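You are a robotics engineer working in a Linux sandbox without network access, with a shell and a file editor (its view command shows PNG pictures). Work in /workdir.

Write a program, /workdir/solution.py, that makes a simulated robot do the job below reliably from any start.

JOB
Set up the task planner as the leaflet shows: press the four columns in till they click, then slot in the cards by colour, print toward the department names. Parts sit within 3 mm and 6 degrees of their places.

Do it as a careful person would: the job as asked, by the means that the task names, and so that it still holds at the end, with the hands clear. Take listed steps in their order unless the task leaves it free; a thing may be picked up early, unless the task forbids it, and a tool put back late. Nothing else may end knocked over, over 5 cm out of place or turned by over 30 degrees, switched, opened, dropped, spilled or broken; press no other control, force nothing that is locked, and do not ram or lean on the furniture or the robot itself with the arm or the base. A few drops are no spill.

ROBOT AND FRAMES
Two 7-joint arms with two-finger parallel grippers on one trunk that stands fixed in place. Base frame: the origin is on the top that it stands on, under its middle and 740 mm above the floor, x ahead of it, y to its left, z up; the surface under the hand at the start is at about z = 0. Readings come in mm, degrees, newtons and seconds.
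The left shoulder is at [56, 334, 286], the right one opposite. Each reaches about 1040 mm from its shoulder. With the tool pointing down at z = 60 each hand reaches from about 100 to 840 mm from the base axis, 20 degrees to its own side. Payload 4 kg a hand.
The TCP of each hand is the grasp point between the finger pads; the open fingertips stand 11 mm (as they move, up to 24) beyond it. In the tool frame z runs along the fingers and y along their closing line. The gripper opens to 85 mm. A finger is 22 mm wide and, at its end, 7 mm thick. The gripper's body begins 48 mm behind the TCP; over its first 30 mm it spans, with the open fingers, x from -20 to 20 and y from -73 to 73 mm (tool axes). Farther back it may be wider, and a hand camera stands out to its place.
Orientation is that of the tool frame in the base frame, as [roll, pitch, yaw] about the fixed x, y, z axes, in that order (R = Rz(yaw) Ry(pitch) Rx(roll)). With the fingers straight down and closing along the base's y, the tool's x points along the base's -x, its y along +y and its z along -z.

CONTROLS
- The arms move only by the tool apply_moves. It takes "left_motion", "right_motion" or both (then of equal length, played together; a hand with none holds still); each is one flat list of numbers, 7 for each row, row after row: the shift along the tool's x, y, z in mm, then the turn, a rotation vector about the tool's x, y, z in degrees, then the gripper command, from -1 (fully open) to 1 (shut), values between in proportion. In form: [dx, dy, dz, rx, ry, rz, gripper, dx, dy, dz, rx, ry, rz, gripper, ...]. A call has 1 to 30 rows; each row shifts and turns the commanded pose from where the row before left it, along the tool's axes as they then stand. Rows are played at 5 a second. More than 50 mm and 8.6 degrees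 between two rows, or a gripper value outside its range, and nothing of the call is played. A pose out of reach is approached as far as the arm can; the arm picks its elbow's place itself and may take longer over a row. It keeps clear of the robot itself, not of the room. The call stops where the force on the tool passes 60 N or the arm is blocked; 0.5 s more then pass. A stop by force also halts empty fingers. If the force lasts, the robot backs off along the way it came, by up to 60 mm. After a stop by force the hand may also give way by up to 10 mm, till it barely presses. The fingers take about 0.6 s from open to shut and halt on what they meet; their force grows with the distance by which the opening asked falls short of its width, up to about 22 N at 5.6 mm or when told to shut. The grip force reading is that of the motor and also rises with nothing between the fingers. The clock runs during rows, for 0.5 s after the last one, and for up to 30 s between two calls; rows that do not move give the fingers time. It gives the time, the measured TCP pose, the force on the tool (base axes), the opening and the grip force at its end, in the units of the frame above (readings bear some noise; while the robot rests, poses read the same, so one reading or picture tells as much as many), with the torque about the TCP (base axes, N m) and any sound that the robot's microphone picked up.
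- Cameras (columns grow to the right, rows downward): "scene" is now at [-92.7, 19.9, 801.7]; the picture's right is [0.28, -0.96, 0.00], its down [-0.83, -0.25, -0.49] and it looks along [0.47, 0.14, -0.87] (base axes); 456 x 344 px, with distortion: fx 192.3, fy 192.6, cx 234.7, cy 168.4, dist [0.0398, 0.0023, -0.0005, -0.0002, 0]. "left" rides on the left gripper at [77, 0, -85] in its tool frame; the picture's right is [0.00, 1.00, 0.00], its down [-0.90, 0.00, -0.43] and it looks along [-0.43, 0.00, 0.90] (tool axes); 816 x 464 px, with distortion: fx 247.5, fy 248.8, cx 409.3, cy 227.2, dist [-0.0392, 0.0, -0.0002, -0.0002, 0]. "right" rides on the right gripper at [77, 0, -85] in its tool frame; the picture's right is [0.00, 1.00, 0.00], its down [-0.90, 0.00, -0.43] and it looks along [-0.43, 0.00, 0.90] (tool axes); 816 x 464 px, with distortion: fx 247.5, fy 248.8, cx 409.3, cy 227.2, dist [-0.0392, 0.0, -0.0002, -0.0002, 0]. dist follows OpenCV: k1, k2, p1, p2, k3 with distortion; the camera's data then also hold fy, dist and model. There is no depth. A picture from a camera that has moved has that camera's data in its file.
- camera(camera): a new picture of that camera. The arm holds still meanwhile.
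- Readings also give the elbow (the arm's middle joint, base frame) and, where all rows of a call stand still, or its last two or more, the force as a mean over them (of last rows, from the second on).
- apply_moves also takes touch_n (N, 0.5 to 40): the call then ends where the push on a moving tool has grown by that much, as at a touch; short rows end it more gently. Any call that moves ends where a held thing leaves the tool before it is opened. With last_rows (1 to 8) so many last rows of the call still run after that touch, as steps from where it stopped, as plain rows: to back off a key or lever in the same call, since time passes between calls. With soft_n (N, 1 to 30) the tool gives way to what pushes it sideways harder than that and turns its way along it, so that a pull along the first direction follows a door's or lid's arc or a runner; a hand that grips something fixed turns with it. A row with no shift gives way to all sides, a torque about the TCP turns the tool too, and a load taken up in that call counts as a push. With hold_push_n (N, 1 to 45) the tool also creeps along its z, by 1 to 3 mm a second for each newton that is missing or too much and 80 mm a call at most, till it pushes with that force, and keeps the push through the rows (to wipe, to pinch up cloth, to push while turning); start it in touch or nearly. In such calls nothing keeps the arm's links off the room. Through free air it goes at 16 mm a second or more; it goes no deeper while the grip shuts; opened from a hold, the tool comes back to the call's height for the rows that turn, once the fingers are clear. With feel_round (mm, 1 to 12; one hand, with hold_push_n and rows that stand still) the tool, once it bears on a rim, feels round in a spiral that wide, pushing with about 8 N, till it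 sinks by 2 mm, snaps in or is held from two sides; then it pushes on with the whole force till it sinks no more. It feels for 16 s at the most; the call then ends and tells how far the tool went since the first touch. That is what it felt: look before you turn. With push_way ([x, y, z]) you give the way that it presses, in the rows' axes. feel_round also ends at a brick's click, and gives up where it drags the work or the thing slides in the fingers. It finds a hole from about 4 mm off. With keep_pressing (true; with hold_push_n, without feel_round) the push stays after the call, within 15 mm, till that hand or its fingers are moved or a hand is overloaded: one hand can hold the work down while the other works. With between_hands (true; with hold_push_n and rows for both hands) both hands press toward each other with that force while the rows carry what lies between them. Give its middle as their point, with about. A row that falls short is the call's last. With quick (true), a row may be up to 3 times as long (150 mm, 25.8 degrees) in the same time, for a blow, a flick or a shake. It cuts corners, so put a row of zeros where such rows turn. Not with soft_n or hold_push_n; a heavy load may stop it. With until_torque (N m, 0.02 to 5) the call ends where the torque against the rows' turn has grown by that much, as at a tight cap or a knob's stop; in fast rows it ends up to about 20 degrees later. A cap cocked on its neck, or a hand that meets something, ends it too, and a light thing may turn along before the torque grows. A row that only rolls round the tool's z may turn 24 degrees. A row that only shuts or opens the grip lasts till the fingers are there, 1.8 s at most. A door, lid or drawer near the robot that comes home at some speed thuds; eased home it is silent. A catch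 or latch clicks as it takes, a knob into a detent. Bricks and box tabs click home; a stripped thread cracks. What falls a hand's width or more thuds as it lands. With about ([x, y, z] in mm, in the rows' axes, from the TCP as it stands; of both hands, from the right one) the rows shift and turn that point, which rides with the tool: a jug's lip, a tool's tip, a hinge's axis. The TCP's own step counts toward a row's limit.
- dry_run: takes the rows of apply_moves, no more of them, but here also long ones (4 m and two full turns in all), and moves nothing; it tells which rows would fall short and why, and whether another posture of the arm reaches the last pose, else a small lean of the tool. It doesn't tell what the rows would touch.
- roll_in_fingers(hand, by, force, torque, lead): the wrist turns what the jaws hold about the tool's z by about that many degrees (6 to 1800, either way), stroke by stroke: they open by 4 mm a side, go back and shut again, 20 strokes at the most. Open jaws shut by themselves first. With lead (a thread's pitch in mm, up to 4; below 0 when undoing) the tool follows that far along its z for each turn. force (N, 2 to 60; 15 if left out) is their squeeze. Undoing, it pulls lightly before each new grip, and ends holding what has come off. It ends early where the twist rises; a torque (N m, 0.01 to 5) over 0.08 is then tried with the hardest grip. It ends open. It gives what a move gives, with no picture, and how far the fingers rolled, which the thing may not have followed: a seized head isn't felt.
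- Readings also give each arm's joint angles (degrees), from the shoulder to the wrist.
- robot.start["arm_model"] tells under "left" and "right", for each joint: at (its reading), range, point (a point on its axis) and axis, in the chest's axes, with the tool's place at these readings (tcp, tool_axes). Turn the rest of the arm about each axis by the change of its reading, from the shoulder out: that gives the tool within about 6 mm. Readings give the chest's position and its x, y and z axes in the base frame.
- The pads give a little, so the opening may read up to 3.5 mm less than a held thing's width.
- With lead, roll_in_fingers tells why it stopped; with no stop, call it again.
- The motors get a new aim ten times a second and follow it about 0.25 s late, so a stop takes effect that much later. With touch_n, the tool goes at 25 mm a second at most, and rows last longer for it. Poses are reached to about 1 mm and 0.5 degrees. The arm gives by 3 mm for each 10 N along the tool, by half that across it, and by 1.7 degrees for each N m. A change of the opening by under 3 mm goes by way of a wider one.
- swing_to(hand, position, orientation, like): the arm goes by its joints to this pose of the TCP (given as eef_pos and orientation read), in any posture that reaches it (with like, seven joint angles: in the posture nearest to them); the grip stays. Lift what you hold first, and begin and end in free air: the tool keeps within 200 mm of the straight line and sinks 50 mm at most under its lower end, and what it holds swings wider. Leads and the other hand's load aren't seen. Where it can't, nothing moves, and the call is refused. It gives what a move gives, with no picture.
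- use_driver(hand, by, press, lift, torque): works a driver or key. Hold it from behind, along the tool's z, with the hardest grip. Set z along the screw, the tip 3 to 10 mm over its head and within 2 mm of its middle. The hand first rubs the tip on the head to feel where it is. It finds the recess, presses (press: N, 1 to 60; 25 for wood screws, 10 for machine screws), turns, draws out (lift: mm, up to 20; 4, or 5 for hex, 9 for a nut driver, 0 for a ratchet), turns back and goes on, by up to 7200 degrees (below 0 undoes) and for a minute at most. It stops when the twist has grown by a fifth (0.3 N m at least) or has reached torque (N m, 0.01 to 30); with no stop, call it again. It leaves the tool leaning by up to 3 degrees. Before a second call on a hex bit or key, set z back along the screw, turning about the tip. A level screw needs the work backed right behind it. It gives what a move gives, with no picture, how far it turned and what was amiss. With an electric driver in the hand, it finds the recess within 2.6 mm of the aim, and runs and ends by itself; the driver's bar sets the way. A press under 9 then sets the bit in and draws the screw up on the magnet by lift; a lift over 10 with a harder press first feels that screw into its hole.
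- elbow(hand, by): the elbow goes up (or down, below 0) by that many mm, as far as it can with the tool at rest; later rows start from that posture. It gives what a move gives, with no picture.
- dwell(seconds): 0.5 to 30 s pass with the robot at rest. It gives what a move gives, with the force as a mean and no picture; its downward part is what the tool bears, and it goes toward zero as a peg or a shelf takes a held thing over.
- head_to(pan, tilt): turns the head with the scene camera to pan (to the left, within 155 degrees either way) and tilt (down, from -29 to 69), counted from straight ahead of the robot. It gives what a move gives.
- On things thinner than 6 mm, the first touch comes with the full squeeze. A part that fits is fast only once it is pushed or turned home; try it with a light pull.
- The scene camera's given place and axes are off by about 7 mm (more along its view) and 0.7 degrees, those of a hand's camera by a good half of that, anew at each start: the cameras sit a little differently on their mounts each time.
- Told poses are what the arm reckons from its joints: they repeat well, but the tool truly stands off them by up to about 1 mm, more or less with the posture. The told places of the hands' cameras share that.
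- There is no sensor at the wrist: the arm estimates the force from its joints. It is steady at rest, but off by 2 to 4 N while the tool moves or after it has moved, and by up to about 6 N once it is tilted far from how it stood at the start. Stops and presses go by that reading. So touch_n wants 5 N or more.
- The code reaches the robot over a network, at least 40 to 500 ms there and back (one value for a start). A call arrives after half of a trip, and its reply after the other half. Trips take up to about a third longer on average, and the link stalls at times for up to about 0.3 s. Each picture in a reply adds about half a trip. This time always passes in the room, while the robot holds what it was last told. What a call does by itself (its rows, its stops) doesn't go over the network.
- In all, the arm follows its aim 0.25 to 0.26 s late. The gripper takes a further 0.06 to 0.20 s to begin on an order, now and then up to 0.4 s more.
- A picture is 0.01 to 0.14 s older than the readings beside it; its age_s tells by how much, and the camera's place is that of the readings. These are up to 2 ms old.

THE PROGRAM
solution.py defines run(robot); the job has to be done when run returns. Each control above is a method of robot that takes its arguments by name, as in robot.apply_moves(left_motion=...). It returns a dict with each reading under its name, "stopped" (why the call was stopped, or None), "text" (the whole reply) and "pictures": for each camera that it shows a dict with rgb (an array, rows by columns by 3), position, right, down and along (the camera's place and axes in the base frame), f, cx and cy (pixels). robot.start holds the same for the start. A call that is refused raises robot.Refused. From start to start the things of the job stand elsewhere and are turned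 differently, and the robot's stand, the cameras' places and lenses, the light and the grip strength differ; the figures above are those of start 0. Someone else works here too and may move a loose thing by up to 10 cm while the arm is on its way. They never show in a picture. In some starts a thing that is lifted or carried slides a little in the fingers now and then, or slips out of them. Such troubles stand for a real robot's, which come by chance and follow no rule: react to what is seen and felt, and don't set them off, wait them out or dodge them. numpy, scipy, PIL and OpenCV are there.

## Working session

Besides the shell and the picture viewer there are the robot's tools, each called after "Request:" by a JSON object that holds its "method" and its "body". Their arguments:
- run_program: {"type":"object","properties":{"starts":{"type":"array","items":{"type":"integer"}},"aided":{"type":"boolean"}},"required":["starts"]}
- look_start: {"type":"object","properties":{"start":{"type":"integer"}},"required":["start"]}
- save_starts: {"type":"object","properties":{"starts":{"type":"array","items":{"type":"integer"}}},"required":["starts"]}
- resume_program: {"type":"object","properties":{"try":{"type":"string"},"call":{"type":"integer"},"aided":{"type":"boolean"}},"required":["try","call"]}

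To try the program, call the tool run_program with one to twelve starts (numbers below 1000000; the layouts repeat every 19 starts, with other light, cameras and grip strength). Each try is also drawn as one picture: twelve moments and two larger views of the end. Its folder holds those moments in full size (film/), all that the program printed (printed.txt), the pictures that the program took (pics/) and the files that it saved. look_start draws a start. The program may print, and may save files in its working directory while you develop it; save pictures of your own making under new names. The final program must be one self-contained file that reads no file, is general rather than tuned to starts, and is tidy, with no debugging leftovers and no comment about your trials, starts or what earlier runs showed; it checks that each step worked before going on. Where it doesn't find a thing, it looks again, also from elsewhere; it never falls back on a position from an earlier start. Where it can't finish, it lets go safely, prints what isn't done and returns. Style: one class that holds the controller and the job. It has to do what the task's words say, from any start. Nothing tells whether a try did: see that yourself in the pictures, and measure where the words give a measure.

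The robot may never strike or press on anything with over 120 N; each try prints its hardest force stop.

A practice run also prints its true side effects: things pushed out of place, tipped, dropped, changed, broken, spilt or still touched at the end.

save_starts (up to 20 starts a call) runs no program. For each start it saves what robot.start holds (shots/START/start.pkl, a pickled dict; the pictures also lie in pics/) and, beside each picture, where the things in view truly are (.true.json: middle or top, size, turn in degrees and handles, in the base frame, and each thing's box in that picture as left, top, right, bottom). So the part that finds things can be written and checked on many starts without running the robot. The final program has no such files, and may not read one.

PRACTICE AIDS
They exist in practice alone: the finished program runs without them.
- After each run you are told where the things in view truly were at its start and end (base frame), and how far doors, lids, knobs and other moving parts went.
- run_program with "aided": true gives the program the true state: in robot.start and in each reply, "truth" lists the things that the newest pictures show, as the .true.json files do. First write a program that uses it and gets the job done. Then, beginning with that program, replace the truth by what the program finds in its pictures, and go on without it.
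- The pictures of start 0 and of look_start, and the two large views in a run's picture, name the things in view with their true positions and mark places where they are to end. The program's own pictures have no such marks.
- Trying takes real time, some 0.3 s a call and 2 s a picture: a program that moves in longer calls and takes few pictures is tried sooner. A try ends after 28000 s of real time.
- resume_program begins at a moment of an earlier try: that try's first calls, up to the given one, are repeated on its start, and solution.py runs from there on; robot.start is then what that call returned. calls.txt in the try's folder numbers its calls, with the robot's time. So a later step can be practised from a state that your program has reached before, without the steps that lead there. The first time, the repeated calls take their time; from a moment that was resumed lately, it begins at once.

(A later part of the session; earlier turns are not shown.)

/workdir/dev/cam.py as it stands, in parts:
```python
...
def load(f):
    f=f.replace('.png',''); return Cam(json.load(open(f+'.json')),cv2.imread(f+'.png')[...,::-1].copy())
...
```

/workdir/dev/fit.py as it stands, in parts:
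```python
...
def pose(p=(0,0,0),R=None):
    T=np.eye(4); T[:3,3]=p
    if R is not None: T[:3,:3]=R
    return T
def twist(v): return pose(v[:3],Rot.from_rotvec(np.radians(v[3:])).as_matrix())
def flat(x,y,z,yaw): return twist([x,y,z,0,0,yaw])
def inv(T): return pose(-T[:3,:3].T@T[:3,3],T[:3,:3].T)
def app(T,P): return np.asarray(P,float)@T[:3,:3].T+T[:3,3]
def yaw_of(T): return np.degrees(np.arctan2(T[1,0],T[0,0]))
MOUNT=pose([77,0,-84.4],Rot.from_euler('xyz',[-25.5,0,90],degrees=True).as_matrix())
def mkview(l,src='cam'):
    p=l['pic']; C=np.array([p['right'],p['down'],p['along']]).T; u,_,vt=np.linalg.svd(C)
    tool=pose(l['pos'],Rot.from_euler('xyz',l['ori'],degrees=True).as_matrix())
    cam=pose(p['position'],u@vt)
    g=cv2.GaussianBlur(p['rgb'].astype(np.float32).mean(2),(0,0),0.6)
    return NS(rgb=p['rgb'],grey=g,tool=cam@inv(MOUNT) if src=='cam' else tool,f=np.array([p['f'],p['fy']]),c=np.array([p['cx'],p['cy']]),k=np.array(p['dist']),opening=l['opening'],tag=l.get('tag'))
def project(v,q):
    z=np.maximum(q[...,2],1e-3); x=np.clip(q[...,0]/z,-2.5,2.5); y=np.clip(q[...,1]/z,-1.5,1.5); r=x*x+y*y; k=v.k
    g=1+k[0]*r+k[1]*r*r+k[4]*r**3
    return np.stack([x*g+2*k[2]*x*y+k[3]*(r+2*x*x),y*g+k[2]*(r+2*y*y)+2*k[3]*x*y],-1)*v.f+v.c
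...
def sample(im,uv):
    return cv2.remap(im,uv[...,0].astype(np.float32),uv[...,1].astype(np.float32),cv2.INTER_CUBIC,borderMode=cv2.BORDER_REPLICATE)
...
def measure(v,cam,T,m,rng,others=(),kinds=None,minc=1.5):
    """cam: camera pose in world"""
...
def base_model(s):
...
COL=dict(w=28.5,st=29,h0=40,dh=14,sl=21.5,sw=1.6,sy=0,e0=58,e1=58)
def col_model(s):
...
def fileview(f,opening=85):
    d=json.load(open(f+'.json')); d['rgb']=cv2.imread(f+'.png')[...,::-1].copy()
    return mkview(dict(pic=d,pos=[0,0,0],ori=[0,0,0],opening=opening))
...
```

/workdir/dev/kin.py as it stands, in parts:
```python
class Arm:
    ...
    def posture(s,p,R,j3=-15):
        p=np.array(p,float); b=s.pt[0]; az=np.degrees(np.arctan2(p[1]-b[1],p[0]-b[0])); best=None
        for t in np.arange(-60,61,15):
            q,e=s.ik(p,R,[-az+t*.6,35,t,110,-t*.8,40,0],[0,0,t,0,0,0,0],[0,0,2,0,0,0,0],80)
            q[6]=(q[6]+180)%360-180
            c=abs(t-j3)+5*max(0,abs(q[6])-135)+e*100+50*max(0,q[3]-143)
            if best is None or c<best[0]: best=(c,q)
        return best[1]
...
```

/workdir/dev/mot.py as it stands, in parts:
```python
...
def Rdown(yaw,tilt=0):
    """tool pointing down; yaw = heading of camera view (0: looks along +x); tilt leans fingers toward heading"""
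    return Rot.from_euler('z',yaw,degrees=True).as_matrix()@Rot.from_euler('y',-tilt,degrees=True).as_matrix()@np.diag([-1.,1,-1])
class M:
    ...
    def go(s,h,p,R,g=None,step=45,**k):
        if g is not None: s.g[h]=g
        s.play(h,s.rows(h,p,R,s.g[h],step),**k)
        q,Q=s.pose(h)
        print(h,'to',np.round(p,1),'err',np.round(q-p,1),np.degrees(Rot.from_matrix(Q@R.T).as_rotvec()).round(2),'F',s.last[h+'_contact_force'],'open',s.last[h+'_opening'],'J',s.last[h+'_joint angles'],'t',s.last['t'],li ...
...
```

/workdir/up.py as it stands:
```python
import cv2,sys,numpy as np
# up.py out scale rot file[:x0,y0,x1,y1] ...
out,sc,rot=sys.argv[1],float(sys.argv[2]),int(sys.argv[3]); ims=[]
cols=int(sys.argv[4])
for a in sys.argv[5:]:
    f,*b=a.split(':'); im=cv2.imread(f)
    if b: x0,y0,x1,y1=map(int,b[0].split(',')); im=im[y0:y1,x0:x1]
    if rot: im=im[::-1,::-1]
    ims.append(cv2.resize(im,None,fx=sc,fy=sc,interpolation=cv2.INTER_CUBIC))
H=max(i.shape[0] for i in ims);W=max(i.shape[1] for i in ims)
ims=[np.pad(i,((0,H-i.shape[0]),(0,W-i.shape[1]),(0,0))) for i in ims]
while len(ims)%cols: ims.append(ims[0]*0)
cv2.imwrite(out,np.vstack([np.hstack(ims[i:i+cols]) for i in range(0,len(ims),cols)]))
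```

View /workdir/v/a.png

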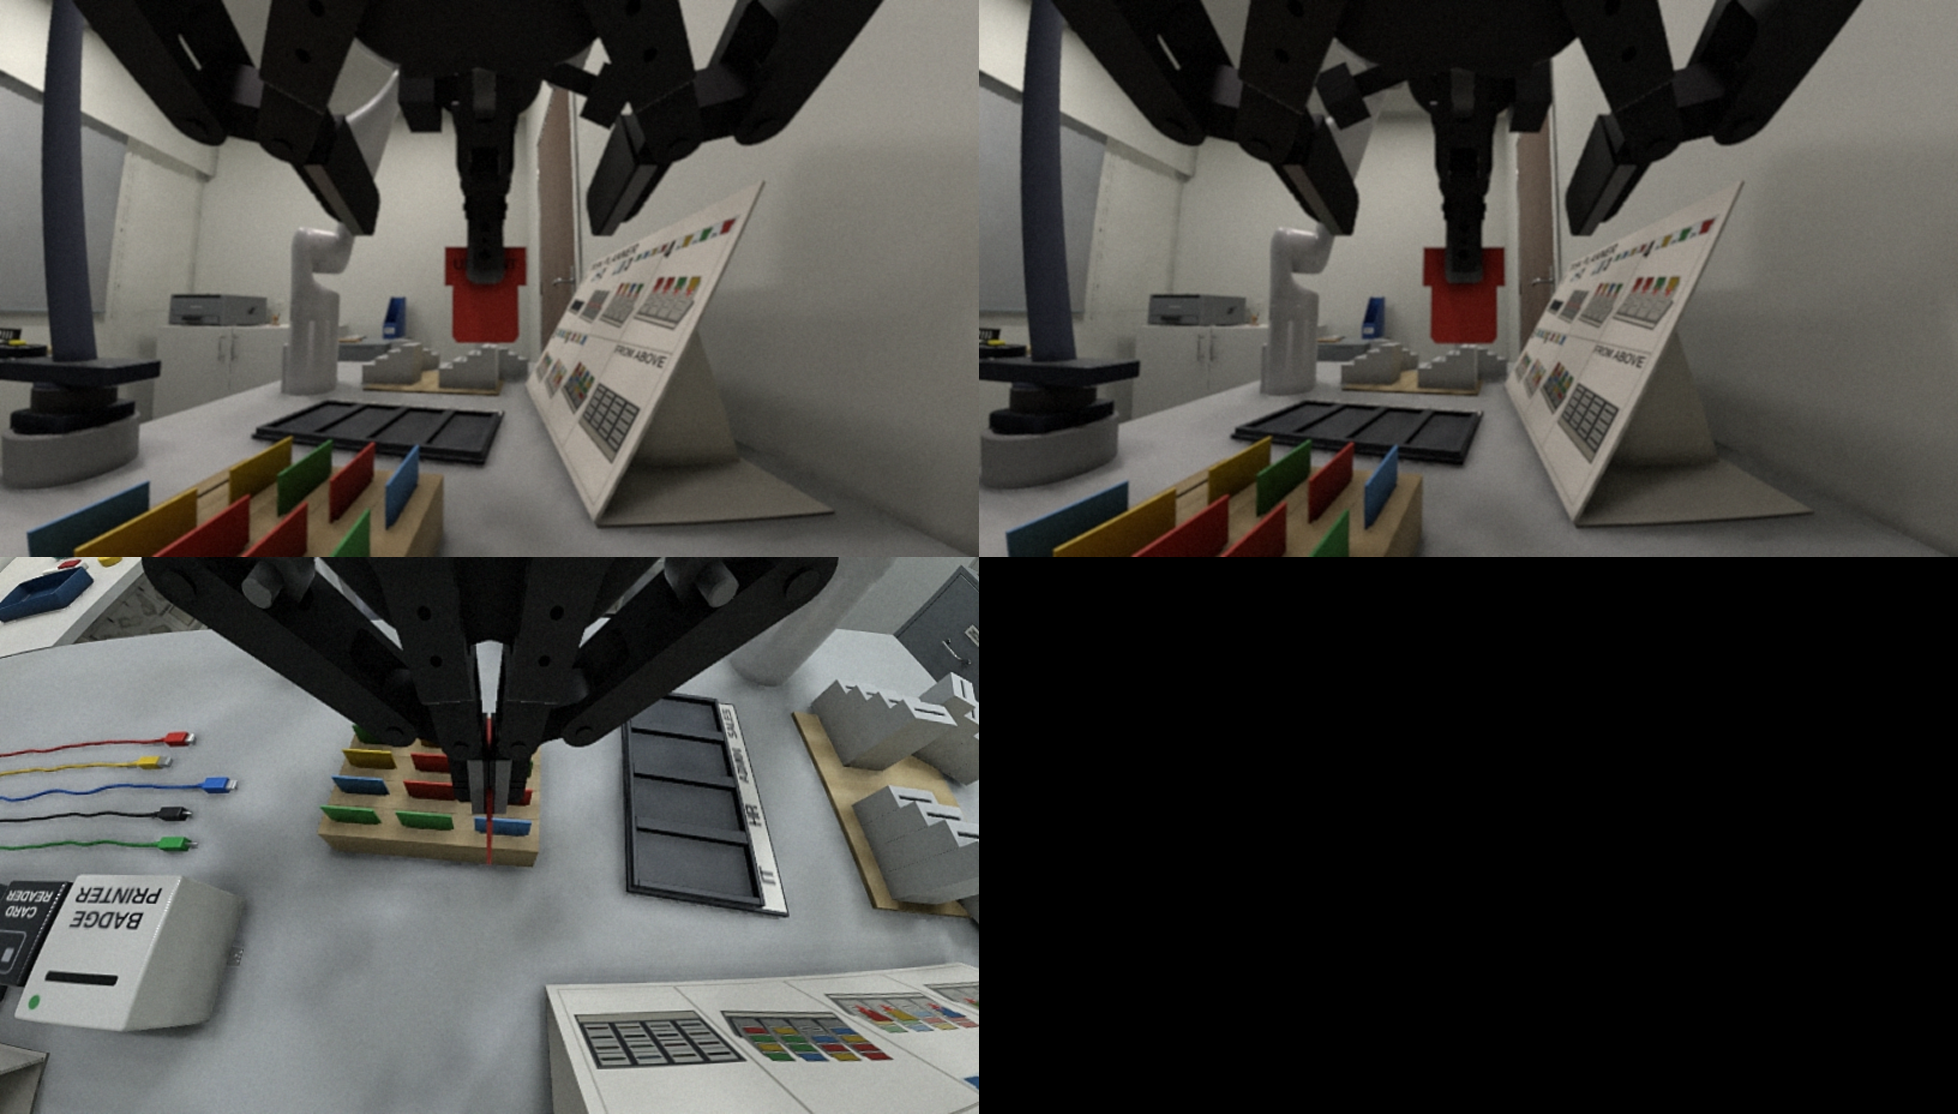

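```bash
cd /workdir; cat > t12.py <<'E'
import sys; sys.path.insert(0,'dev')
from fit import *
print(open('runs/004_start0/calls.txt').read().splitlines()[84:95])
out=[]
for n,yaw in (('090',0),('093',180)):
    v=fileview(f'runs/004_start0/pics/{n}_right'); cam=v.tool@MOUNT
    xs=np.arange(-130,130,.33); zs=np.arange(400,130,-.33); XX,ZZ=np.meshgrid(xs,zs)
    P=np.stack([420+XX,-100+0*XX,ZZ],-1); im=sample(v.rgb,project(v,app(inv(cam),P)))
    im=(255*(im[...,::-1]/255.)**.45).astype(np.uint8).copy()
    for x in range(-120,121,20): cv2.line(im,(int((x+130)/.33),0),(int((x+130)/.33),12),(0,255,0)); cv2.putText(im,str(x),(int((x+130)/.33)-10,26),0,.4,(0,255,0))
    for z in range(-60,200,20): cv2.putText(im,'-%d'%z,(0,int((200-z)/.33)+4),0,.4,(0,255,0))
    out.append(im)
cv2.imwrite('v/a.png',np.hstack(out))
E
python t12.py
```

```text
[]
```

View /workdir/v/a.png

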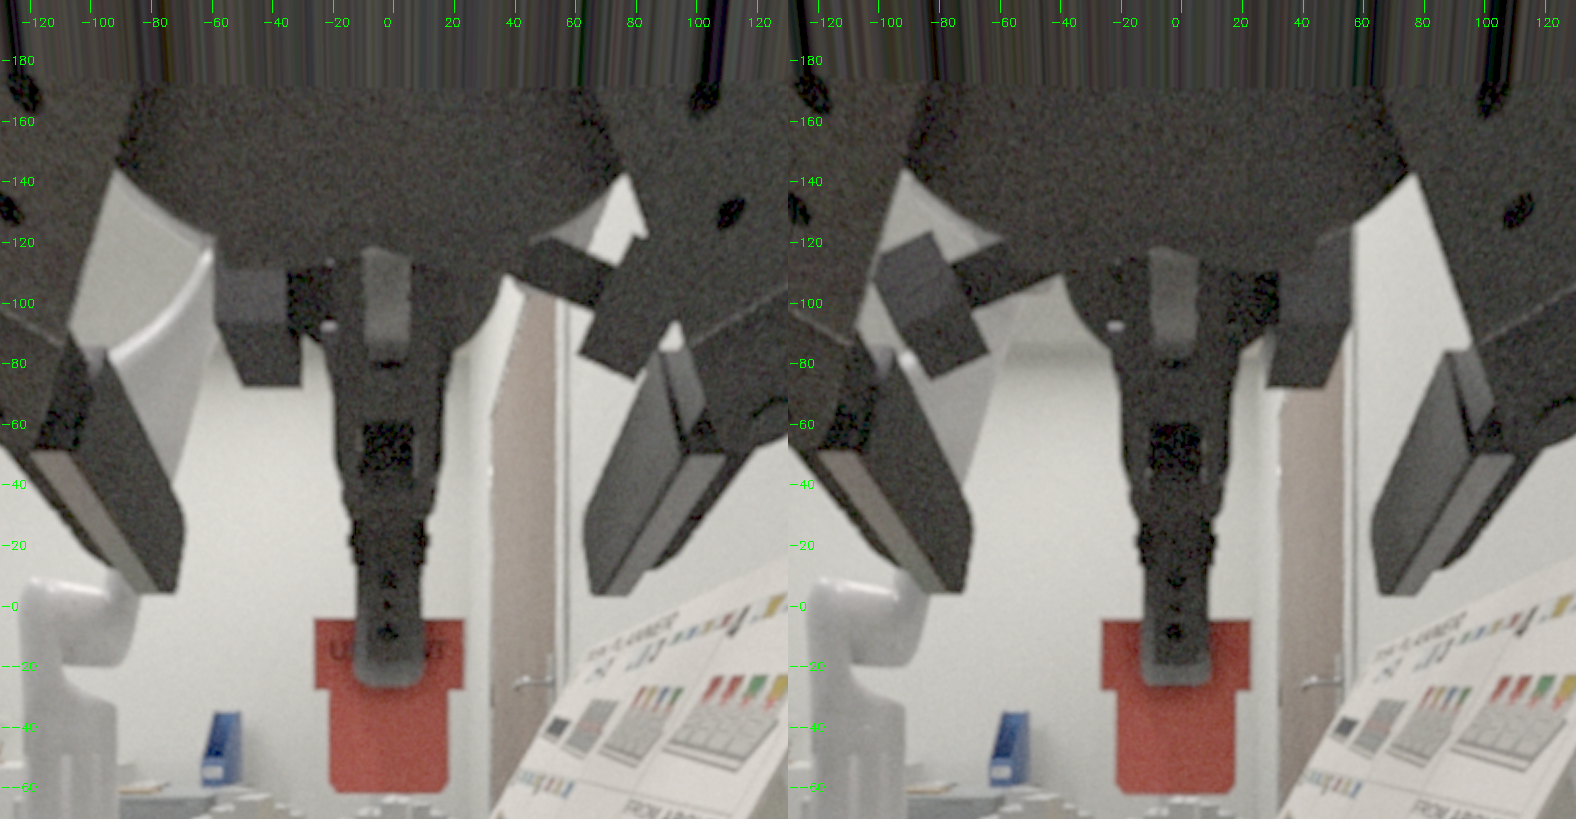

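```bash
cd /workdir; cat > dev/mo2.py <<'E'
def aimed(p,yaw,tilt=0): return pose(p,Rdown(yaw,tilt))
class L:
    def __init__(s,robot,fix):
        s.r=robot; s.now=robot.start; s.off=np.zeros(3); s.aim=s.tool(); s.g=-1; s.fix=twist(np.array(fix)); s.arm=Arm(robot.start,'left') if 'arm_model' in robot.start else None; s.offs=[]
    def told(s): return pose(s.now['left_eef_pos'],Rot.from_euler('xyz',s.now['left_orientation'],degrees=True).as_matrix())
    def tool(s): return pose(s.off)@s.told()
    def F(s): return np.array(s.now['left_contact_force'])
    def move(s,T,step=40,turn=8,still=0,g=None,say='',**k):
        if g is not None: s.g=g
        A=s.aim; d=T[:3,3]-A[:3,3]; rv=Rot.from_matrix(A[:3,:3].T@T[:3,:3]).as_rotvec()
        n=int(max(1,np.ceil(np.linalg.norm(d)/step),np.ceil(np.degrees(np.linalg.norm(rv))/turn)))
        rows=[[*((A[:3,:3]@Rot.from_rotvec(rv*i/n).as_matrix()).T@d/n),*(np.degrees(rv)/n),s.g] for i in range(n)]+[[0]*6+[s.g]]*still
        for i in range(0,len(rows),30):
            s.now=s.r.apply_moves(left_motion=[float(x) for r in rows[i:i+30] for x in r],**k)
            if s.now['stopped']: break
        s.aim=s.tool() if s.now['stopped'] else T.copy(); s.report(say,T)
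    def report(s,say,T):
        Q=s.tool(); x=s.now['text']; extra={k:v for k,v in s.now.items() if not k.startswith(('left_','right_','chest','head')) and k not in('t','text','pictures','truth') and v}
        print(say,'t',s.now['t'],'at',Q[:3,3],'err',Q[:3,3]-T[:3,3],np.degrees(Rot.from_matrix(Q[:3,:3]@T[:3,:3].T).as_rotvec()),'F',s.F(),'Tq',s.now['left_torque'],'o',s.now['left_opening'],s.now['left_gripper_force'],extra)
    def swing(s,T,j3=-15):
        q=s.arm.posture(T[:3,3],T[:3,:3],j3)
        s.now=s.r.swing_to(hand='left',position=[float(x) for x in T[:3,3]-s.off],orientation=[float(x) for x in Rot.from_matrix(T[:3,:3]).as_euler('xyz',degrees=True)],like=[float(x) for x in q])
        s.aim=T.copy(); s.report('swing',T)
    def look(s):
        p=s.r.camera(camera='left')['pictures']['left']
        v=mkview(dict(pic=p,pos=[0,0,0],ori=[0,0,0],opening=s.now['left_opening'])); v.cam=v.tool@MOUNT@s.fix
        s.offs.append(v.tool[:3,3]-s.told()[:3,3]); o=np.mean(s.offs,0); s.aim=pose(o-s.off)@s.aim; s.off=o
        return v
def fit(m,T0,views,sig,ranges=(4,3,2,1.5),others=(),kinds=None,frames=None):
    x=np.zeros(6); sig=np.array(sig,float)
    def res(x):
        T=T0@twist(x)
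        return np.concatenate([((project(v,app(inv(v.cam)@T,m.P[o[0]]))-o[1])*o[2]).sum(1)*o[3] for v,o in zip(views,obs)])
    for r in ranges:
        obs=[measure(v,v.cam,T0@twist(x),m,r,others,kinds=kinds) for v in views]
        x=least_squares(lambda x:np.r_[res(x),.3*x/sig],x,loss='cauchy',f_scale=max(.3,r/6),max_nfev=10).x
    e=np.abs(res(x)); print('  fit',x,'n',len(e),'/',sum(o[4] for o in obs),'med',np.median(e).round(2))
    return T0@twist(x)
E
python - <<'E'
import sys; sys.path.insert(0,'dev')
from fit import *
sh,xs=pickle.load(open('data/basefit_cam.pkl','rb')); CF=pickle.load(open('data/colfit.pkl','rb')); i=0
d=pickle.load(open(f'data/s{i}.pkl','rb')); b=[t for t in d['truth'] if 'base' in t['name']][0]
T=flat(*b['centre'][:2],0,b['yaw'])@pose([0,14,0])@flat(xs[i][6],xs[i][7],0,xs[i][8])
open('dev/k0.py','w').write(f"FIX={xs[i][:6].tolist()}\nB0=np.array({T.tolist()})\nC0=np.array({np.array(CF[i]).tolist()})\nBSH={ {k:float(v) for k,v in sh.items()} }\nCOL.update(w=28,sl=21,sw=1.7,h0=40.3,dh=14.1)\nBM=base_model(BSH); CM=col_model(COL)\n")
print(xs[i],[ (U[:3,3],yaw_of(U)) for U in CF[i]],b)
E
cat > dev/e4.py <<'E'
def run(robot):
    m=M(robot); p,R=m.pose('right'); m.go('right',[p[0]-30,p[1],340],R); m.go('right',[300,-450,340],Rdown(-30))
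    a=L(robot,FIX); a.now=m.last; a.look()
    a.move(pose([-60,0,0])@a.aim)
    by=yaw_of(B0)
    a.swing(aimed(app(B0,[-108,0,100]),by)); a.move(a.aim,g=1,still=3)
    for name,q,z in (('floor',[-108,0],6),('label',[-108,-78],6),('table',[-108,-125],0),('divider',[-72,0],13)):
        yaw=by if name!='divider' else by-90
        a.move(aimed(app(B0,[*q,60]),yaw)); a.move(aimed(app(B0,[*q,z+32]),yaw),still=2,say=name)
        a.move(aimed(app(B0,[*q,z+16]),yaw),step=1,touch_n=6,say=name)
        for k in range(3): a.move(pose([0,0,-1.5])@a.aim,still=3,say=name)
        a.move(aimed(app(B0,[*q,60]),yaw))
    a.move(pose([0,0,140])@a.aim,g=-1)
    C=C0[2]; G=pose([0,12,62],Rdown(90))
    a.swing(C@pose([0,0,80])@G); v=a.look(); C=fit(CM,C,[v],[5,5,1,2,2,3])
    a.move(C@pose([0,0,40])@G,g=-.75); a.move(C@G,step=10,still=1,say='grasp'); a.move(a.aim,g=1,still=5,say='shut')
    v=a.look(); C=fit(CM,C,[v],[5,5,3,3,3,3]); print(inv(C)@v.tool)
    a.move(pose([0,0,130])@a.aim,step=20,still=2,say='lift'); v=a.look(); H=inv(v.tool)@fit(CM,v.tool@inv(G),[v],[3,3,3,3,3,3]); print(inv(H))
    P=B0@pose([-108,0,5]); a.swing(pose([0,0,110])@P@inv(H))
    a.move(pose([0,0,25])@P@inv(H),step=20,still=2); v=a.look()
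    C=fit(CM,v.tool@H,[v],[3,3,3,3,3,3]); H=inv(v.tool)@C; print(inv(H)); B=fit(BM,B0,[v],[5,5,.5,.1,.1,2],others=[(C,CM.boxes)])
    P=B@pose([-108,0,5]); a.move(pose([0,0,14])@P@inv(H),step=5,still=2,say='above'); a.look()
    a.move(pose([0,0,-6])@P@inv(H),step=1,touch_n=6,say='down'); a.look()
    for k in range(10):
        a.move(pose([0,0,-1.5])@a.aim,still=3,say='press')
        if a.F()[2]>45: break
    v=a.look(); C=fit(CM,v.tool@H,[v],[3,3,3,3,3,3]); B=fit(BM,B,[v],[5,5,.5,.1,.1,2],others=[(C,CM.boxes)]); print(inv(B)@C,inv(C)@v.tool)
    print(a.now['text'])
E
cat dev/fit.py dev/mot.py dev/kin.py dev/mo2.py dev/k0.py dev/e4.py > solution.py
```

```text
[ 0.66  2.92 -1.08  0.13  0.09 -0.01  0.17 -0.11 -0.23] [(array([205.61, 388.71,   5.38]), np.float64(-96.75827274654391)), (array([228.73, 512.49,   3.84]), np.float64(142.98192784979014)), (array([377.85, 352.96,   5.03]), np.float64(-97.24666600827815)), (array([451.46, 446.35,   3.78]), np.float64(122.84162917099185))] {'name': 'planner base', 'centre': [286.0, 140.0, 8.0], 'size': [296.0, 159.0, 16.0], 'yaw': 170.0, 'tilt': 0, 'foot_top_z': [0.0, 16.0]}
```

Request:
{"method": "run_program", "body": {"starts": [0], "aided": true}}

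```text
start 0: the program ran to its end; ended at 122 s after 61 calls; force stops 0; side effects: planner column0 is still touched; picture: runs/008_start0/film.png
truly, at the start (base frame, mm): planner base middle [286.0, 140.0, 8.0], turned 170.0 degrees; red planner card middle [296.0, -151.0, 36.0], turned -96.0 degrees; yellow planner card middle [224.0, -215.0, 36.0], turned -96.0 degrees; blue planner card middle [369.0, -88.0, 36.0], turned -96.0 degrees; green planner card middle [257.0, -218.0, 36.0], turned -96.0 degrees; red planner card middle [238.0, -75.0, 36.0], turned -96.0 degrees; red planner card middle [329.0, -155.0, 36.0], turned -96.0 degrees; green planner card middle [355.0, -228.0, 36.0], turned -96.0 degrees; yellow planner card middle [270.0, -79.0, 36.0], turned -96.0 degrees; yellow planner card middle [289.0, -221.0, 36.0], turned -96.0 degrees; blue planner card middle [231.0, -145.0, 36.0], turned -96.0 degrees; green planner card middle [362.0, -158.0, 36.0], turned -96.0 degrees; green planner card middle [303.0, -82.0, 36.0], turned -96.0 degrees; blue planner card middle [322.0, -224.0, 36.0], turned -96.0 degrees; yellow planner card middle [264.0, -148.0, 36.0], turned -96.0 degrees; red planner card middle [336.0, -85.0, 36.0], turned -96.0 degrees
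truly, at the end (base frame, mm): planner base middle [286.0, 140.0, 8.0], turned 170.0 degrees; red planner card middle [296.0, -151.0, 36.0], turned -96.0 degrees; yellow planner card middle [224.0, -215.0, 36.0], turned -96.0 degrees; blue planner card middle [369.0, -88.0, 36.0], turned -96.0 degrees; green planner card middle [257.0, -218.0, 36.0], turned -96.0 degrees; red planner card middle [238.0, -75.0, 36.0], turned -96.0 degrees; red planner card middle [329.0, -155.0, 36.0], turned -96.0 degrees; green planner card middle [355.0, -228.0, 36.0], turned -96.0 degrees; yellow planner card middle [270.0, -79.0, 36.0], turned -96.0 degrees; yellow planner card middle [289.0, -221.0, 36.0], turned -96.0 degrees; blue planner card middle [231.0, -145.0, 36.0], turned -96.0 degrees; green planner card middle [362.0, -158.0, 36.0], turned -96.0 degrees; green planner card middle [303.0, -82.0, 36.0], turned -96.0 degrees; blue planner card middle [322.0, -224.0, 36.0], turned -96.0 degrees; yellow planner card middle [264.0, -148.0, 36.0], turned -96.0 degrees; red planner card middle [336.0, -85.0, 36.0], turned -96.0 degrees
n about the tool's z of": [360.0, -120.0]}
press t 113.1 at [387.73  95.26  67.99] err [0.  0.2 7.4] [-0.61  0.01  0.1 ] F [-0.5  2.  14.1] Tq [0.16, 0.35, 0.08] o 56.2 22.0 {"left joints allow a turn about the tool's z of": [360.0, -120.0]}
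press t 114.8 at [387.73  95.26  67.99] err [0.  0.2 8.9] [-0.61  0.01  0.1 ] F [-1.2  2.4 16.1] Tq [0.14, 0.31, 0.09] o 56.2 21.7 {"left joints allow a turn about the tool's z of": [360.0, -120.0]}
press t 116.5 at [387.73  95.26  67.89] err [ 0.   0.2 10.3] [-0.74 -0.17  0.11] F [-2.6  3.2 20.8] Tq [0.02, 0.25, 0.12] o 56.2 21.6 {"left joints allow a turn about the tool's z of": [360.0, -120.0]}
press t 118.1 at [387.63  95.26  67.69] err [-0.1  0.2 11.6] [-0.76 -0.26  0.11] F [-3.4  3.9 22.6] Tq [0.06, 0.18, 0.11] o 56.2 21.4 {"left joints allow a turn about the tool's z of": [360.0, -120.0]}
press t 119.8 at [387.63  94.96  65.39] err [-0.1 -0.1 10.8] [-0.86 -0.25  0.11] F [-3.8  3.5 22.7] Tq [-0.09, 0.08, 0.21] o 56.2 21.6 {"left joints allow a turn about the tool's z of": [360.0, -120.0]}
press t 121.4 at [387.53  94.86  64.29] err [-0.2 -0.2 11.2] [-0.82 -0.05  0.  ] F [-4.8  2.8 24.2] Tq [-0.07, 0.42, 0.04] o 56.2 21.9 {"left joints allow a turn about the tool's z of": [360.0, -120.0]}
  fit [-0.93  3.95  1.87  4.98 -0.29 -1.18] n 83 / 131 med 0.2
  fit [ 0.04  0.49  0.28 -0.08  0.01 -0.03] n 287 / 291 med 0.18
[[   1.      0.02   -0.   -109.33]
 [  -0.02    1.     -0.09    4.38]
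 [   0.      0.09    1.      2.55]
 [   0.      0.      0.      1.  ]] [[ 0.02 -1.   -0.    1.27]
 [-1.   -0.02 -0.06 12.36]
 [ 0.06  0.   -1.   60.27]
 [ 0.    0.    0.    1.  ]]
t: 121.4
left_eef_pos: [387.6, 96.1, 64.3]
left_orientation: [-179.9, 1.7, 79.4]
left_contact_force: [-4.8, 2.8, 24.2]
left_mean force: [-4.63, 2.83, 24.15]
left_torque: [-0.07, 0.42, 0.04]
left_opening: 56.2
left_gripper_force: 21.9
left_joint angles: [26.8, 33.8, -10.2, 114.0, 7.7, 32.3, -121.2]
left_elbow: [270.0, 230.1, 636.0]
right_eef_pos: [300.1, -449.4, 340.6]
right_orientation: [179.9, -0.1, 150.0]
right_contact_force: [0.3, -0.2, 0.4]
right_mean force: [0.22, -0.36, 0.39]
right_torque: [0.08, 0.0, -0.05]
right_opening: 85.3
right_gripper_force: 0.1
right_joint angles: [-23.0, -5.6, 3.4, 105.6, 0.2, 80.2, 176.4]
right_elbow: [20.1, -318.9, 705.2]
left joints allow a turn about the tool's z of: [360.0, -120.0]
chest position: [-0.1, -0.0, 285.8]
chest axes: [[1.0, 0.0, 0.0003], [0.0, 1.0, 0.0001], [-0.0003, -0.0001, 1.0]]
head pan, tilt: [16.5, 60.4]
```

```bash
cd /workdir; sed 's/{"left joints allow[^}]*}//' runs/008_start0/printed.txt | head -75; ls runs/008_start0/pics/*left.png; python up.py v/a.png 1.2 1 2 $(ls runs/008_start0/pics/*left.png | tail -6)
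```

```text
right to [422.5 -80.7 340. ] err [-0.8 -0.5  0.4] [ 0.1 -0.1  0.1] F [0.6, 0.4, 0.1] open 85.3 J [15.3, 19.8, -28.0, 78.6, 9.3, 83.7, 137.2] t 1.1 []
right to [ 300 -450  340] err [0.  0.5 0.6] [ 0.36  0.02 -0.1 ] F [0.1, -0.4, -0.2] open 85.3 J [-23.2, -5.6, 3.6, 105.6, 0.0, 80.2, 176.6] t 4.0 []
 t 5.7 at [384.   312.13 291.89] err [ 0.1  0.2 -0.2] [ 0.1 -0.1  0. ] F [ 0.5 -0.9  0.9] Tq [0.02, 0.1, 0.15] o 85.3 0.0 
swing t 16.7 at [389.5  107.13  99.89] err [-0.21 -0.04 -0.11] [-0.12 -0.08  0.03] F [-0.2 -0.3  0.3] Tq [-0.24, 0.09, 0.14] o 85.3 0.1 {}
 t 19.1 at [389.6  107.13  99.99] err [-0.11 -0.04 -0.01] [-0.21 -0.06  0.03] F [ 0.2 -0.1  0.5] Tq [-0.37, 0.02, 0.13] o 0.0 17.5 
 t 20.4 at [389.5  107.23  59.89] err [-0.21  0.06 -0.11] [-0.1   0.02  0.03] F [ 0.7 -1.   1.1] Tq [0.02, 0.16, 0.04] o 0.0 17.4 
floor t 21.9 at [389.   106.93  37.79] err [-0.71 -0.24 -0.21] [-0.21 -0.06  0.03] F [ 0.  -0.5  2. ] Tq [-0.02, 0.0, 0.26] o 0.0 17.5 
floor t 24.8 at [389.8  107.13  31.99] err [ 0.09 -0.04  9.99] [-0.1   0.02  0.03] F [-0.3 -1.2  1.9] Tq [0.01, 0.04, 0.19] o 0.0 17.6 {'stopped': "stopped in row 10 (left hand): the force on the tool changed by as much as was asked; the commanded pose now lies on the row's line, as far along as the tool got", "left joints allow a turn about the tool's z of": [260.0, -210.0], 'stopped in row 10 (left hand)': "the force on the tool changed by as much as was asked; the commanded pose now lies on the row's line, as far along as the tool got"}
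floor t 26.4 at [389.9  107.03  31.99] err [ 0.1 -0.1  1.5] [-0.12 -0.08 -0.  ] F [-0.2 -0.7  4. ] Tq [-0.08, 0.15, 0.17] o 0.0 11.7 
floor t 28.1 at [389.9  107.03  31.99] err [ 0.1 -0.1  3. ] [-0.02 -0.1  -0.  ] F [-1.1  0.3  9. ] Tq [-0.1, 0.19, 0.16] o 0.0 12.0 
floor t 29.8 at [389.9  107.03  31.99] err [ 0.1 -0.1  4.5] [0. 0. 0.] F [-1.7  0.6 11.1] Tq [-0.06, 0.22, 0.17] o 0.0 11.7 
 t 30.8 at [389.7  107.03  60.09] err [-0.01 -0.14  0.09] [-0.23 -0.16  0.03] F [-0.8 -0.6  0.3] Tq [-0.13, -0.07, -0.05] o 0.0 18.1 
 t 32.2 at [403.6  184.43  59.89] err [ 0.04  0.5  -0.11] [-0.12 -0.08 -0.07] F [-0.4 -1.1  0.7] Tq [-0.13, -0.03, 0.01] o 0.0 18.5 
label t 33.7 at [402.7  183.93  38.19] err [-0.86  0.    0.19] [-0.    0.   -0.07] F [ 0.5 -1.3  0.9] Tq [-0.01, 0.12, 0.17] o 0.0 17.9 
label t 36.6 at [403.1  184.13  31.89] err [-0.46  0.2   9.89] [-0.    0.   -0.07] F [ 0.3 -0.5  0.6] Tq [-0.01, 0.23, 0.16] o 0.0 12.1 {'stopped': "stopped in row 10 (left hand): the force on the tool changed by as much as was asked; the commanded pose now lies on the row's line, as far along as the tool got", "left joints allow a turn about the tool's z of": [260.0, -230.0], 'stopped in row 10 (left hand)': "the force on the tool changed by as much as was asked; the commanded pose now lies on the row's line, as far along as the tool got"}
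label t 38.2 at [403.1  184.13  31.89] err [0.  0.  1.5] [0. 0. 0.] F [-0.3  0.   2.9] Tq [-0.03, 0.24, 0.17] o 0.0 12.3 
label t 39.9 at [403.1  184.13  31.89] err [0. 0. 3.] [0. 0. 0.] F [-1.   0.1  7.8] Tq [0.0, 0.31, 0.18] o 0.0 12.6 
label t 41.5 at [403.1  184.13  31.89] err [0.  0.  4.5] [0. 0. 0.] F [-1.7  0.1 10.4] Tq [0.03, 0.29, 0.15] o 0.0 11.6 
 t 42.6 at [403.8  184.13  60.39] err [0.24 0.2  0.39] [-0.02 -0.1  -0.07] F [ 0.4 -0.2  0.9] Tq [-0.21, 0.18, -0.03] o 0.0 17.5 
 t 43.9 at [412.3  230.63  60.09] err [0.39 0.45 0.09] [-0.12 -0.08 -0.07] F [-0.2 -0.6  0.6] Tq [-0.17, -0.01, 0.14] o 0.0 17.4 
table t 45.3 at [412.4  229.83  31.69] err [ 0.49 -0.35 -0.31] [-0.    0.   -0.07] F [-0.4 -1.3  0.4] Tq [0.07, -0.02, 0.16] o 0.0 17.8 
table t 48.8 at [412.5  230.43  23.89] err [0.59 0.25 7.89] [-0.    0.   -0.07] F [ 0.2 -1.7  1. ] Tq [0.03, 0.1, 0.05] o 0.0 17.5 {'stopped': "stopped in row 13 (left hand): the force on the tool changed by as much as was asked; the commanded pose now lies on the row's line, as far along as the tool got", "left joints allow a turn about the tool's z of": [250.0, -240.0], 'stopped in row 13 (left hand)': "the force on the tool changed by as much as was asked; the commanded pose now lies on the row's line, as far along as the tool got"}
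table t 50.5 at [412.5  230.43  23.89] err [0.  0.  1.5] [0. 0. 0.] F [-0.4 -1.4  3.3] Tq [0.01, 0.2, 0.01] o 0.0 17.8 
table t 52.1 at [412.5  230.43  23.89] err [0. 0. 3.] [0. 0. 0.] F [-1.7 -1.   8.1] Tq [-0.02, 0.19, 0.05] o 0.0 17.9 
table t 53.8 at [412.5  230.43  23.89] err [0.  0.  4.5] [0. 0. 0.] F [-2.  -0.8 10.6] Tq [0.0, 0.23, 0.05] o 0.0 18.0 
 t 55.0 at [411.2  229.63  59.79] err [-0.71 -0.55 -0.21] [-0.02 -0.1  -0.07] F [-1.5 -1.1  1.1] Tq [0.05, -0.05, -0.03] o 0.0 17.7 
 t 58.3 at [354.   112.93  60.09] err [-0.28 -0.63  0.09] [ 0.18 -0.13  0.23] F [-0.1 -0.9  0.4] Tq [0.02, 0.17, 0.05] o 0.0 17.9 
divider t 59.7 at [354.1  112.93  44.99] err [-0.18 -0.63 -0.01] [ 0.2  -0.04 -0.07] F [ 0.1 -0.8  0.1] Tq [-0.15, 0.08, 0.06] o 0.0 17.9 
divider t 62.3 at [354.3  113.13  39.89] err [ 0.02 -0.43 10.89] [ 0.2  -0.04 -0.07] F [ 1.1 -1.   1.1] Tq [0.07, 0.21, 0.17] o 0.0 12.2 {'stopped': "stopped in row 8 (left hand): the force on the tool changed by as much as was asked; the commanded pose now lies on the row's line, as far along as the tool got", "left joints allow a turn about the tool's z of": [180.0, -310.0], 'stopped in row 8 (left hand)': "the force on the tool changed by as much as was asked; the commanded pose now lies on the row's line, as far along as the tool got"}
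divider t 63.9 at [354.3  113.13  39.89] err [0.  0.  1.5] [0. 0. 0.] F [ 0.5 -0.6  3. ] Tq [0.08, 0.17, 0.13] o 0.0 12.3 
divider t 65.6 at [354.3  113.13  39.79] err [0.  0.  2.9] [0. 0. 0.] F [-0.7  0.1  8.3] Tq [0.07, 0.15, 0.15] o 0.0 11.8 
divider t 67.2 at [354.3  113.13  39.79] err [0.  0.  4.4] [0. 0. 0.] F [-1.1  0.7 11. ] Tq [0.01, 0.22, 0.16] o 0.0 12.0 
 t 68.3 at [353.4  113.63  59.79] err [-0.88  0.07 -0.21] [ 0.18 -0.13 -0.07] F [-0.2 -0.7 -0.2] Tq [-0.07, -0.04, 0.03] o 0.0 18.0 
 t 69.9 at [353.7  113.93 199.99] err [-0.58  0.37 -0.01] [0.02 0.1  0.03] F [ 0.1 -1.2  0.4] Tq [-0.13, 0.08, 0.07] o 85.3 0.2 
swing t 80.1 at [390.5  351.23 147.19] err [0.32 0.1  0.2 ] [ 0.18 -0.11 -0.05] F [-0.5 -0.9 -0.2] Tq [-0.04, -0.06, 0.11] o 85.3 0.0 {}
  fit [ 0.86  0.55 -1.16 -0.15 -0.5  -0.09] n 195 / 196 med 0.14
 t 81.9 at [390.64 350.93 105.22] err [-0.23 -0.21 -0.56] [0.01 0.06 0.04] F [-0.8 -1.3  0.9] Tq [-0.08, 0.12, 0.11] o 75.2 0.1 
grasp t 84.0 at [390.04 351.43  65.42] err [-0.56  0.54 -0.36] [-0.01 -0.04  0.04] F [ 0.1 -1.1  1.4] Tq [-0.1, 0.19, 0.09] o 75.2 0.0 
shut t 86.4 at [390.24 351.33  65.62] err [-0.36  0.44 -0.16] [-0.02 -0.13  0.04] F [ 0.4 -1.   1.5] Tq [-0.03, 0.18, 0.08] o 56.2 22.2 
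  fit [-1.18 -0.3  -0.17 -0.76  0.83  0.23] n 126 / 132 med 0.27
[[-0.   -1.    0.01 -0.12]
 [-1.    0.    0.02 11.32]
 [-0.02 -0.01 -1.   62.46]
 [ 0.    0.    0.    1.  ]]
lift t 89.7 at [390.43 351.14 196.12] err [-0.26  0.24  0.24] [-0.02 -0.13 -0.06] F [ 0.4 -0.4 -0.1] Tq [-0.19, 0.03, 0.05] o 56.2 21.9 
  fit [-0.52  0.63 -0.4  -0.08  0.33  0.01] n 121 / 132 med 0.24
[[-0.   -1.    0.01  0.16]
 [-1.    0.    0.   11.28]
 [-0.   -0.01 -1.   62.42]
 [ 0.    0.    0.    1.  ]]
swing t 94.8 at [387.85  96.27 177.02] err [ 0.3   0.17 -0.4 ] [ 0.06 -0.15  0.04] F [-1.2 -0.2 -0.8] Tq [-0.15, 0.08, 0.06] o 56.2 21.7 {}
 t 97.1 at [387.35  95.67  92.72] err [-0.2  -0.43  0.3 ] [ 0.06 -0.15  0.14] F [-0.3 -0.7  0. ] Tq [-0.16, 0.06, 0.02] o 56.2 22.0 
  fit [ 0.23 -1.29 -0.27 -1.42 -0.22  0.28] n 131 / 132 med 0.29
[[-0.01 -1.    0.    0.23]
 [-1.    0.01  0.03 11.01]
 [-0.03 -0.   -1.   62.98]
 [ 0.    0.    0.    1.  ]]
  fit [ 0.03  0.7   0.27 -0.08  0.01 -0.  ] n 312 / 315 med 0.21
above t 99.6 at [387.57  95.56  82.49] err [ 0.23 -0.04  0.24] [ 0.22 -0.05 -0.07] F [-0.1 -1.4 -0.1] Tq [0.0, -0.05, 0.16] o 56.2 22.2 
down t 104.3 at [387.77  95.09  68.12] err [ 0.42 -0.52  5.87] [ 0.55  0.1  -0.08] F [ 1.9 -1.2 -1.4] Tq [0.12, 0.27, 0.29] o 56.2 21.8 {'stopped': "stopped in row 17 (left hand): the force on the tool changed by as much as was asked; the commanded pose now lies on the row's line, as far along as the tool got", "left joints allow a turn about the tool's z of": [360.0, -120.0], 'heard': 'snap', 'stopped in row 17 (left hand)': "the force on the tool changed by as much as was asked; the commanded pose now lies on the row's line, as far along as the tool got"}
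press t 106.5 at [387.73  95.26  68.09] err [0.  0.2 1.5] [-0.39  0.07  0.1 ] F [ 1.  -1.3  0.9] Tq [0.16, 0.24, 0.18] o 56.2 21.5 
press t 108.2 at [387.73  95.26  68.09] err [0.  0.2 3. ] [-0.39  0.07  0.1 ] F [ 0.  -0.4  6. ] Tq [0.17, 0.24, 0.13] o 56.2 21.5 
press t 109.8 at [387.73  95.26  68.09] err [0.  0.2 4.5] [-0.51 -0.01  0.1 ] F [-0.7  0.1  8. ] Tq [0.13, 0.24, 0.13] o 56.2 21.7 
press t 111.5 at [387.73  95.26  68.09] err [0.  0.2 6. ] [-0.51 -0.01  0.1 ] F [-1.5  1.1 12.2] Tq [0.1, 0.3, 0.1] o 56.2 21.6 
press t 113.1 at [387.73  95.26  67.99] err [0.  0.2 7.4] [-0.61  0.01  0.1 ] F [-0.5  2.  14.1] Tq [0.16, 0.35, 0.08] o 56.2 22.0 
press t 114.8 at [387.73  95.26  67.99] err [0.  0.2 8.9] [-0.61  0.01  0.1 ] F [-1.2  2.4 16.1] Tq [0.14, 0.31, 0.09] o 56.2 21.7 
press t 116.5 at [387.73  95.26  67.89] err [ 0.   0.2 10.3] [-0.74 -0.17  0.11] F [-2.6  3.2 20.8] Tq [0.02, 0.25, 0.12] o 56.2 21.6 
press t 118.1 at [387.63  95.26  67.69] err [-0.1  0.2 11.6] [-0.76 -0.26  0.11] F [-3.4  3.9 22.6] Tq [0.06, 0.18, 0.11] o 56.2 21.4 
press t 119.8 at [387.63  94.96  65.39] err [-0.1 -0.1 10.8] [-0.86 -0.25  0.11] F [-3.8  3.5 22.7] Tq [-0.09, 0.08, 0.21] o 56.2 21.6 
press t 121.4 at [387.53  94.86  64.29] err [-0.2 -0.2 11.2] [-0.82 -0.05  0.  ] F [-4.8  2.8 24.2] Tq [-0.07, 0.42, 0.04] o 56.2 21.9 
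  fit [-0.93  3.95  1.87  4.98 -0.29 -1.18] n 83 / 131 med 0.2
  fit [ 0.04  0.49  0.28 -0.08  0.01 -0.03] n 287 / 291 med 0.18
[[   1.      0.02   -0.   -109.33]
 [  -0.02    1.     -0.09    4.38]
 [   0.      0.09    1.      2.55]
runs/008_start0/pics/000_left.png
runs/008_start0/pics/003_left.png
runs/008_start0/pics/049_left.png
runs/008_start0/pics/054_left.png
runs/008_start0/pics/056_left.png
runs/008_start0/pics/060_left.png
runs/008_start0/pics/062_left.png
runs/008_start0/pics/065_left.png
runs/008_start0/pics/079_left.png
```

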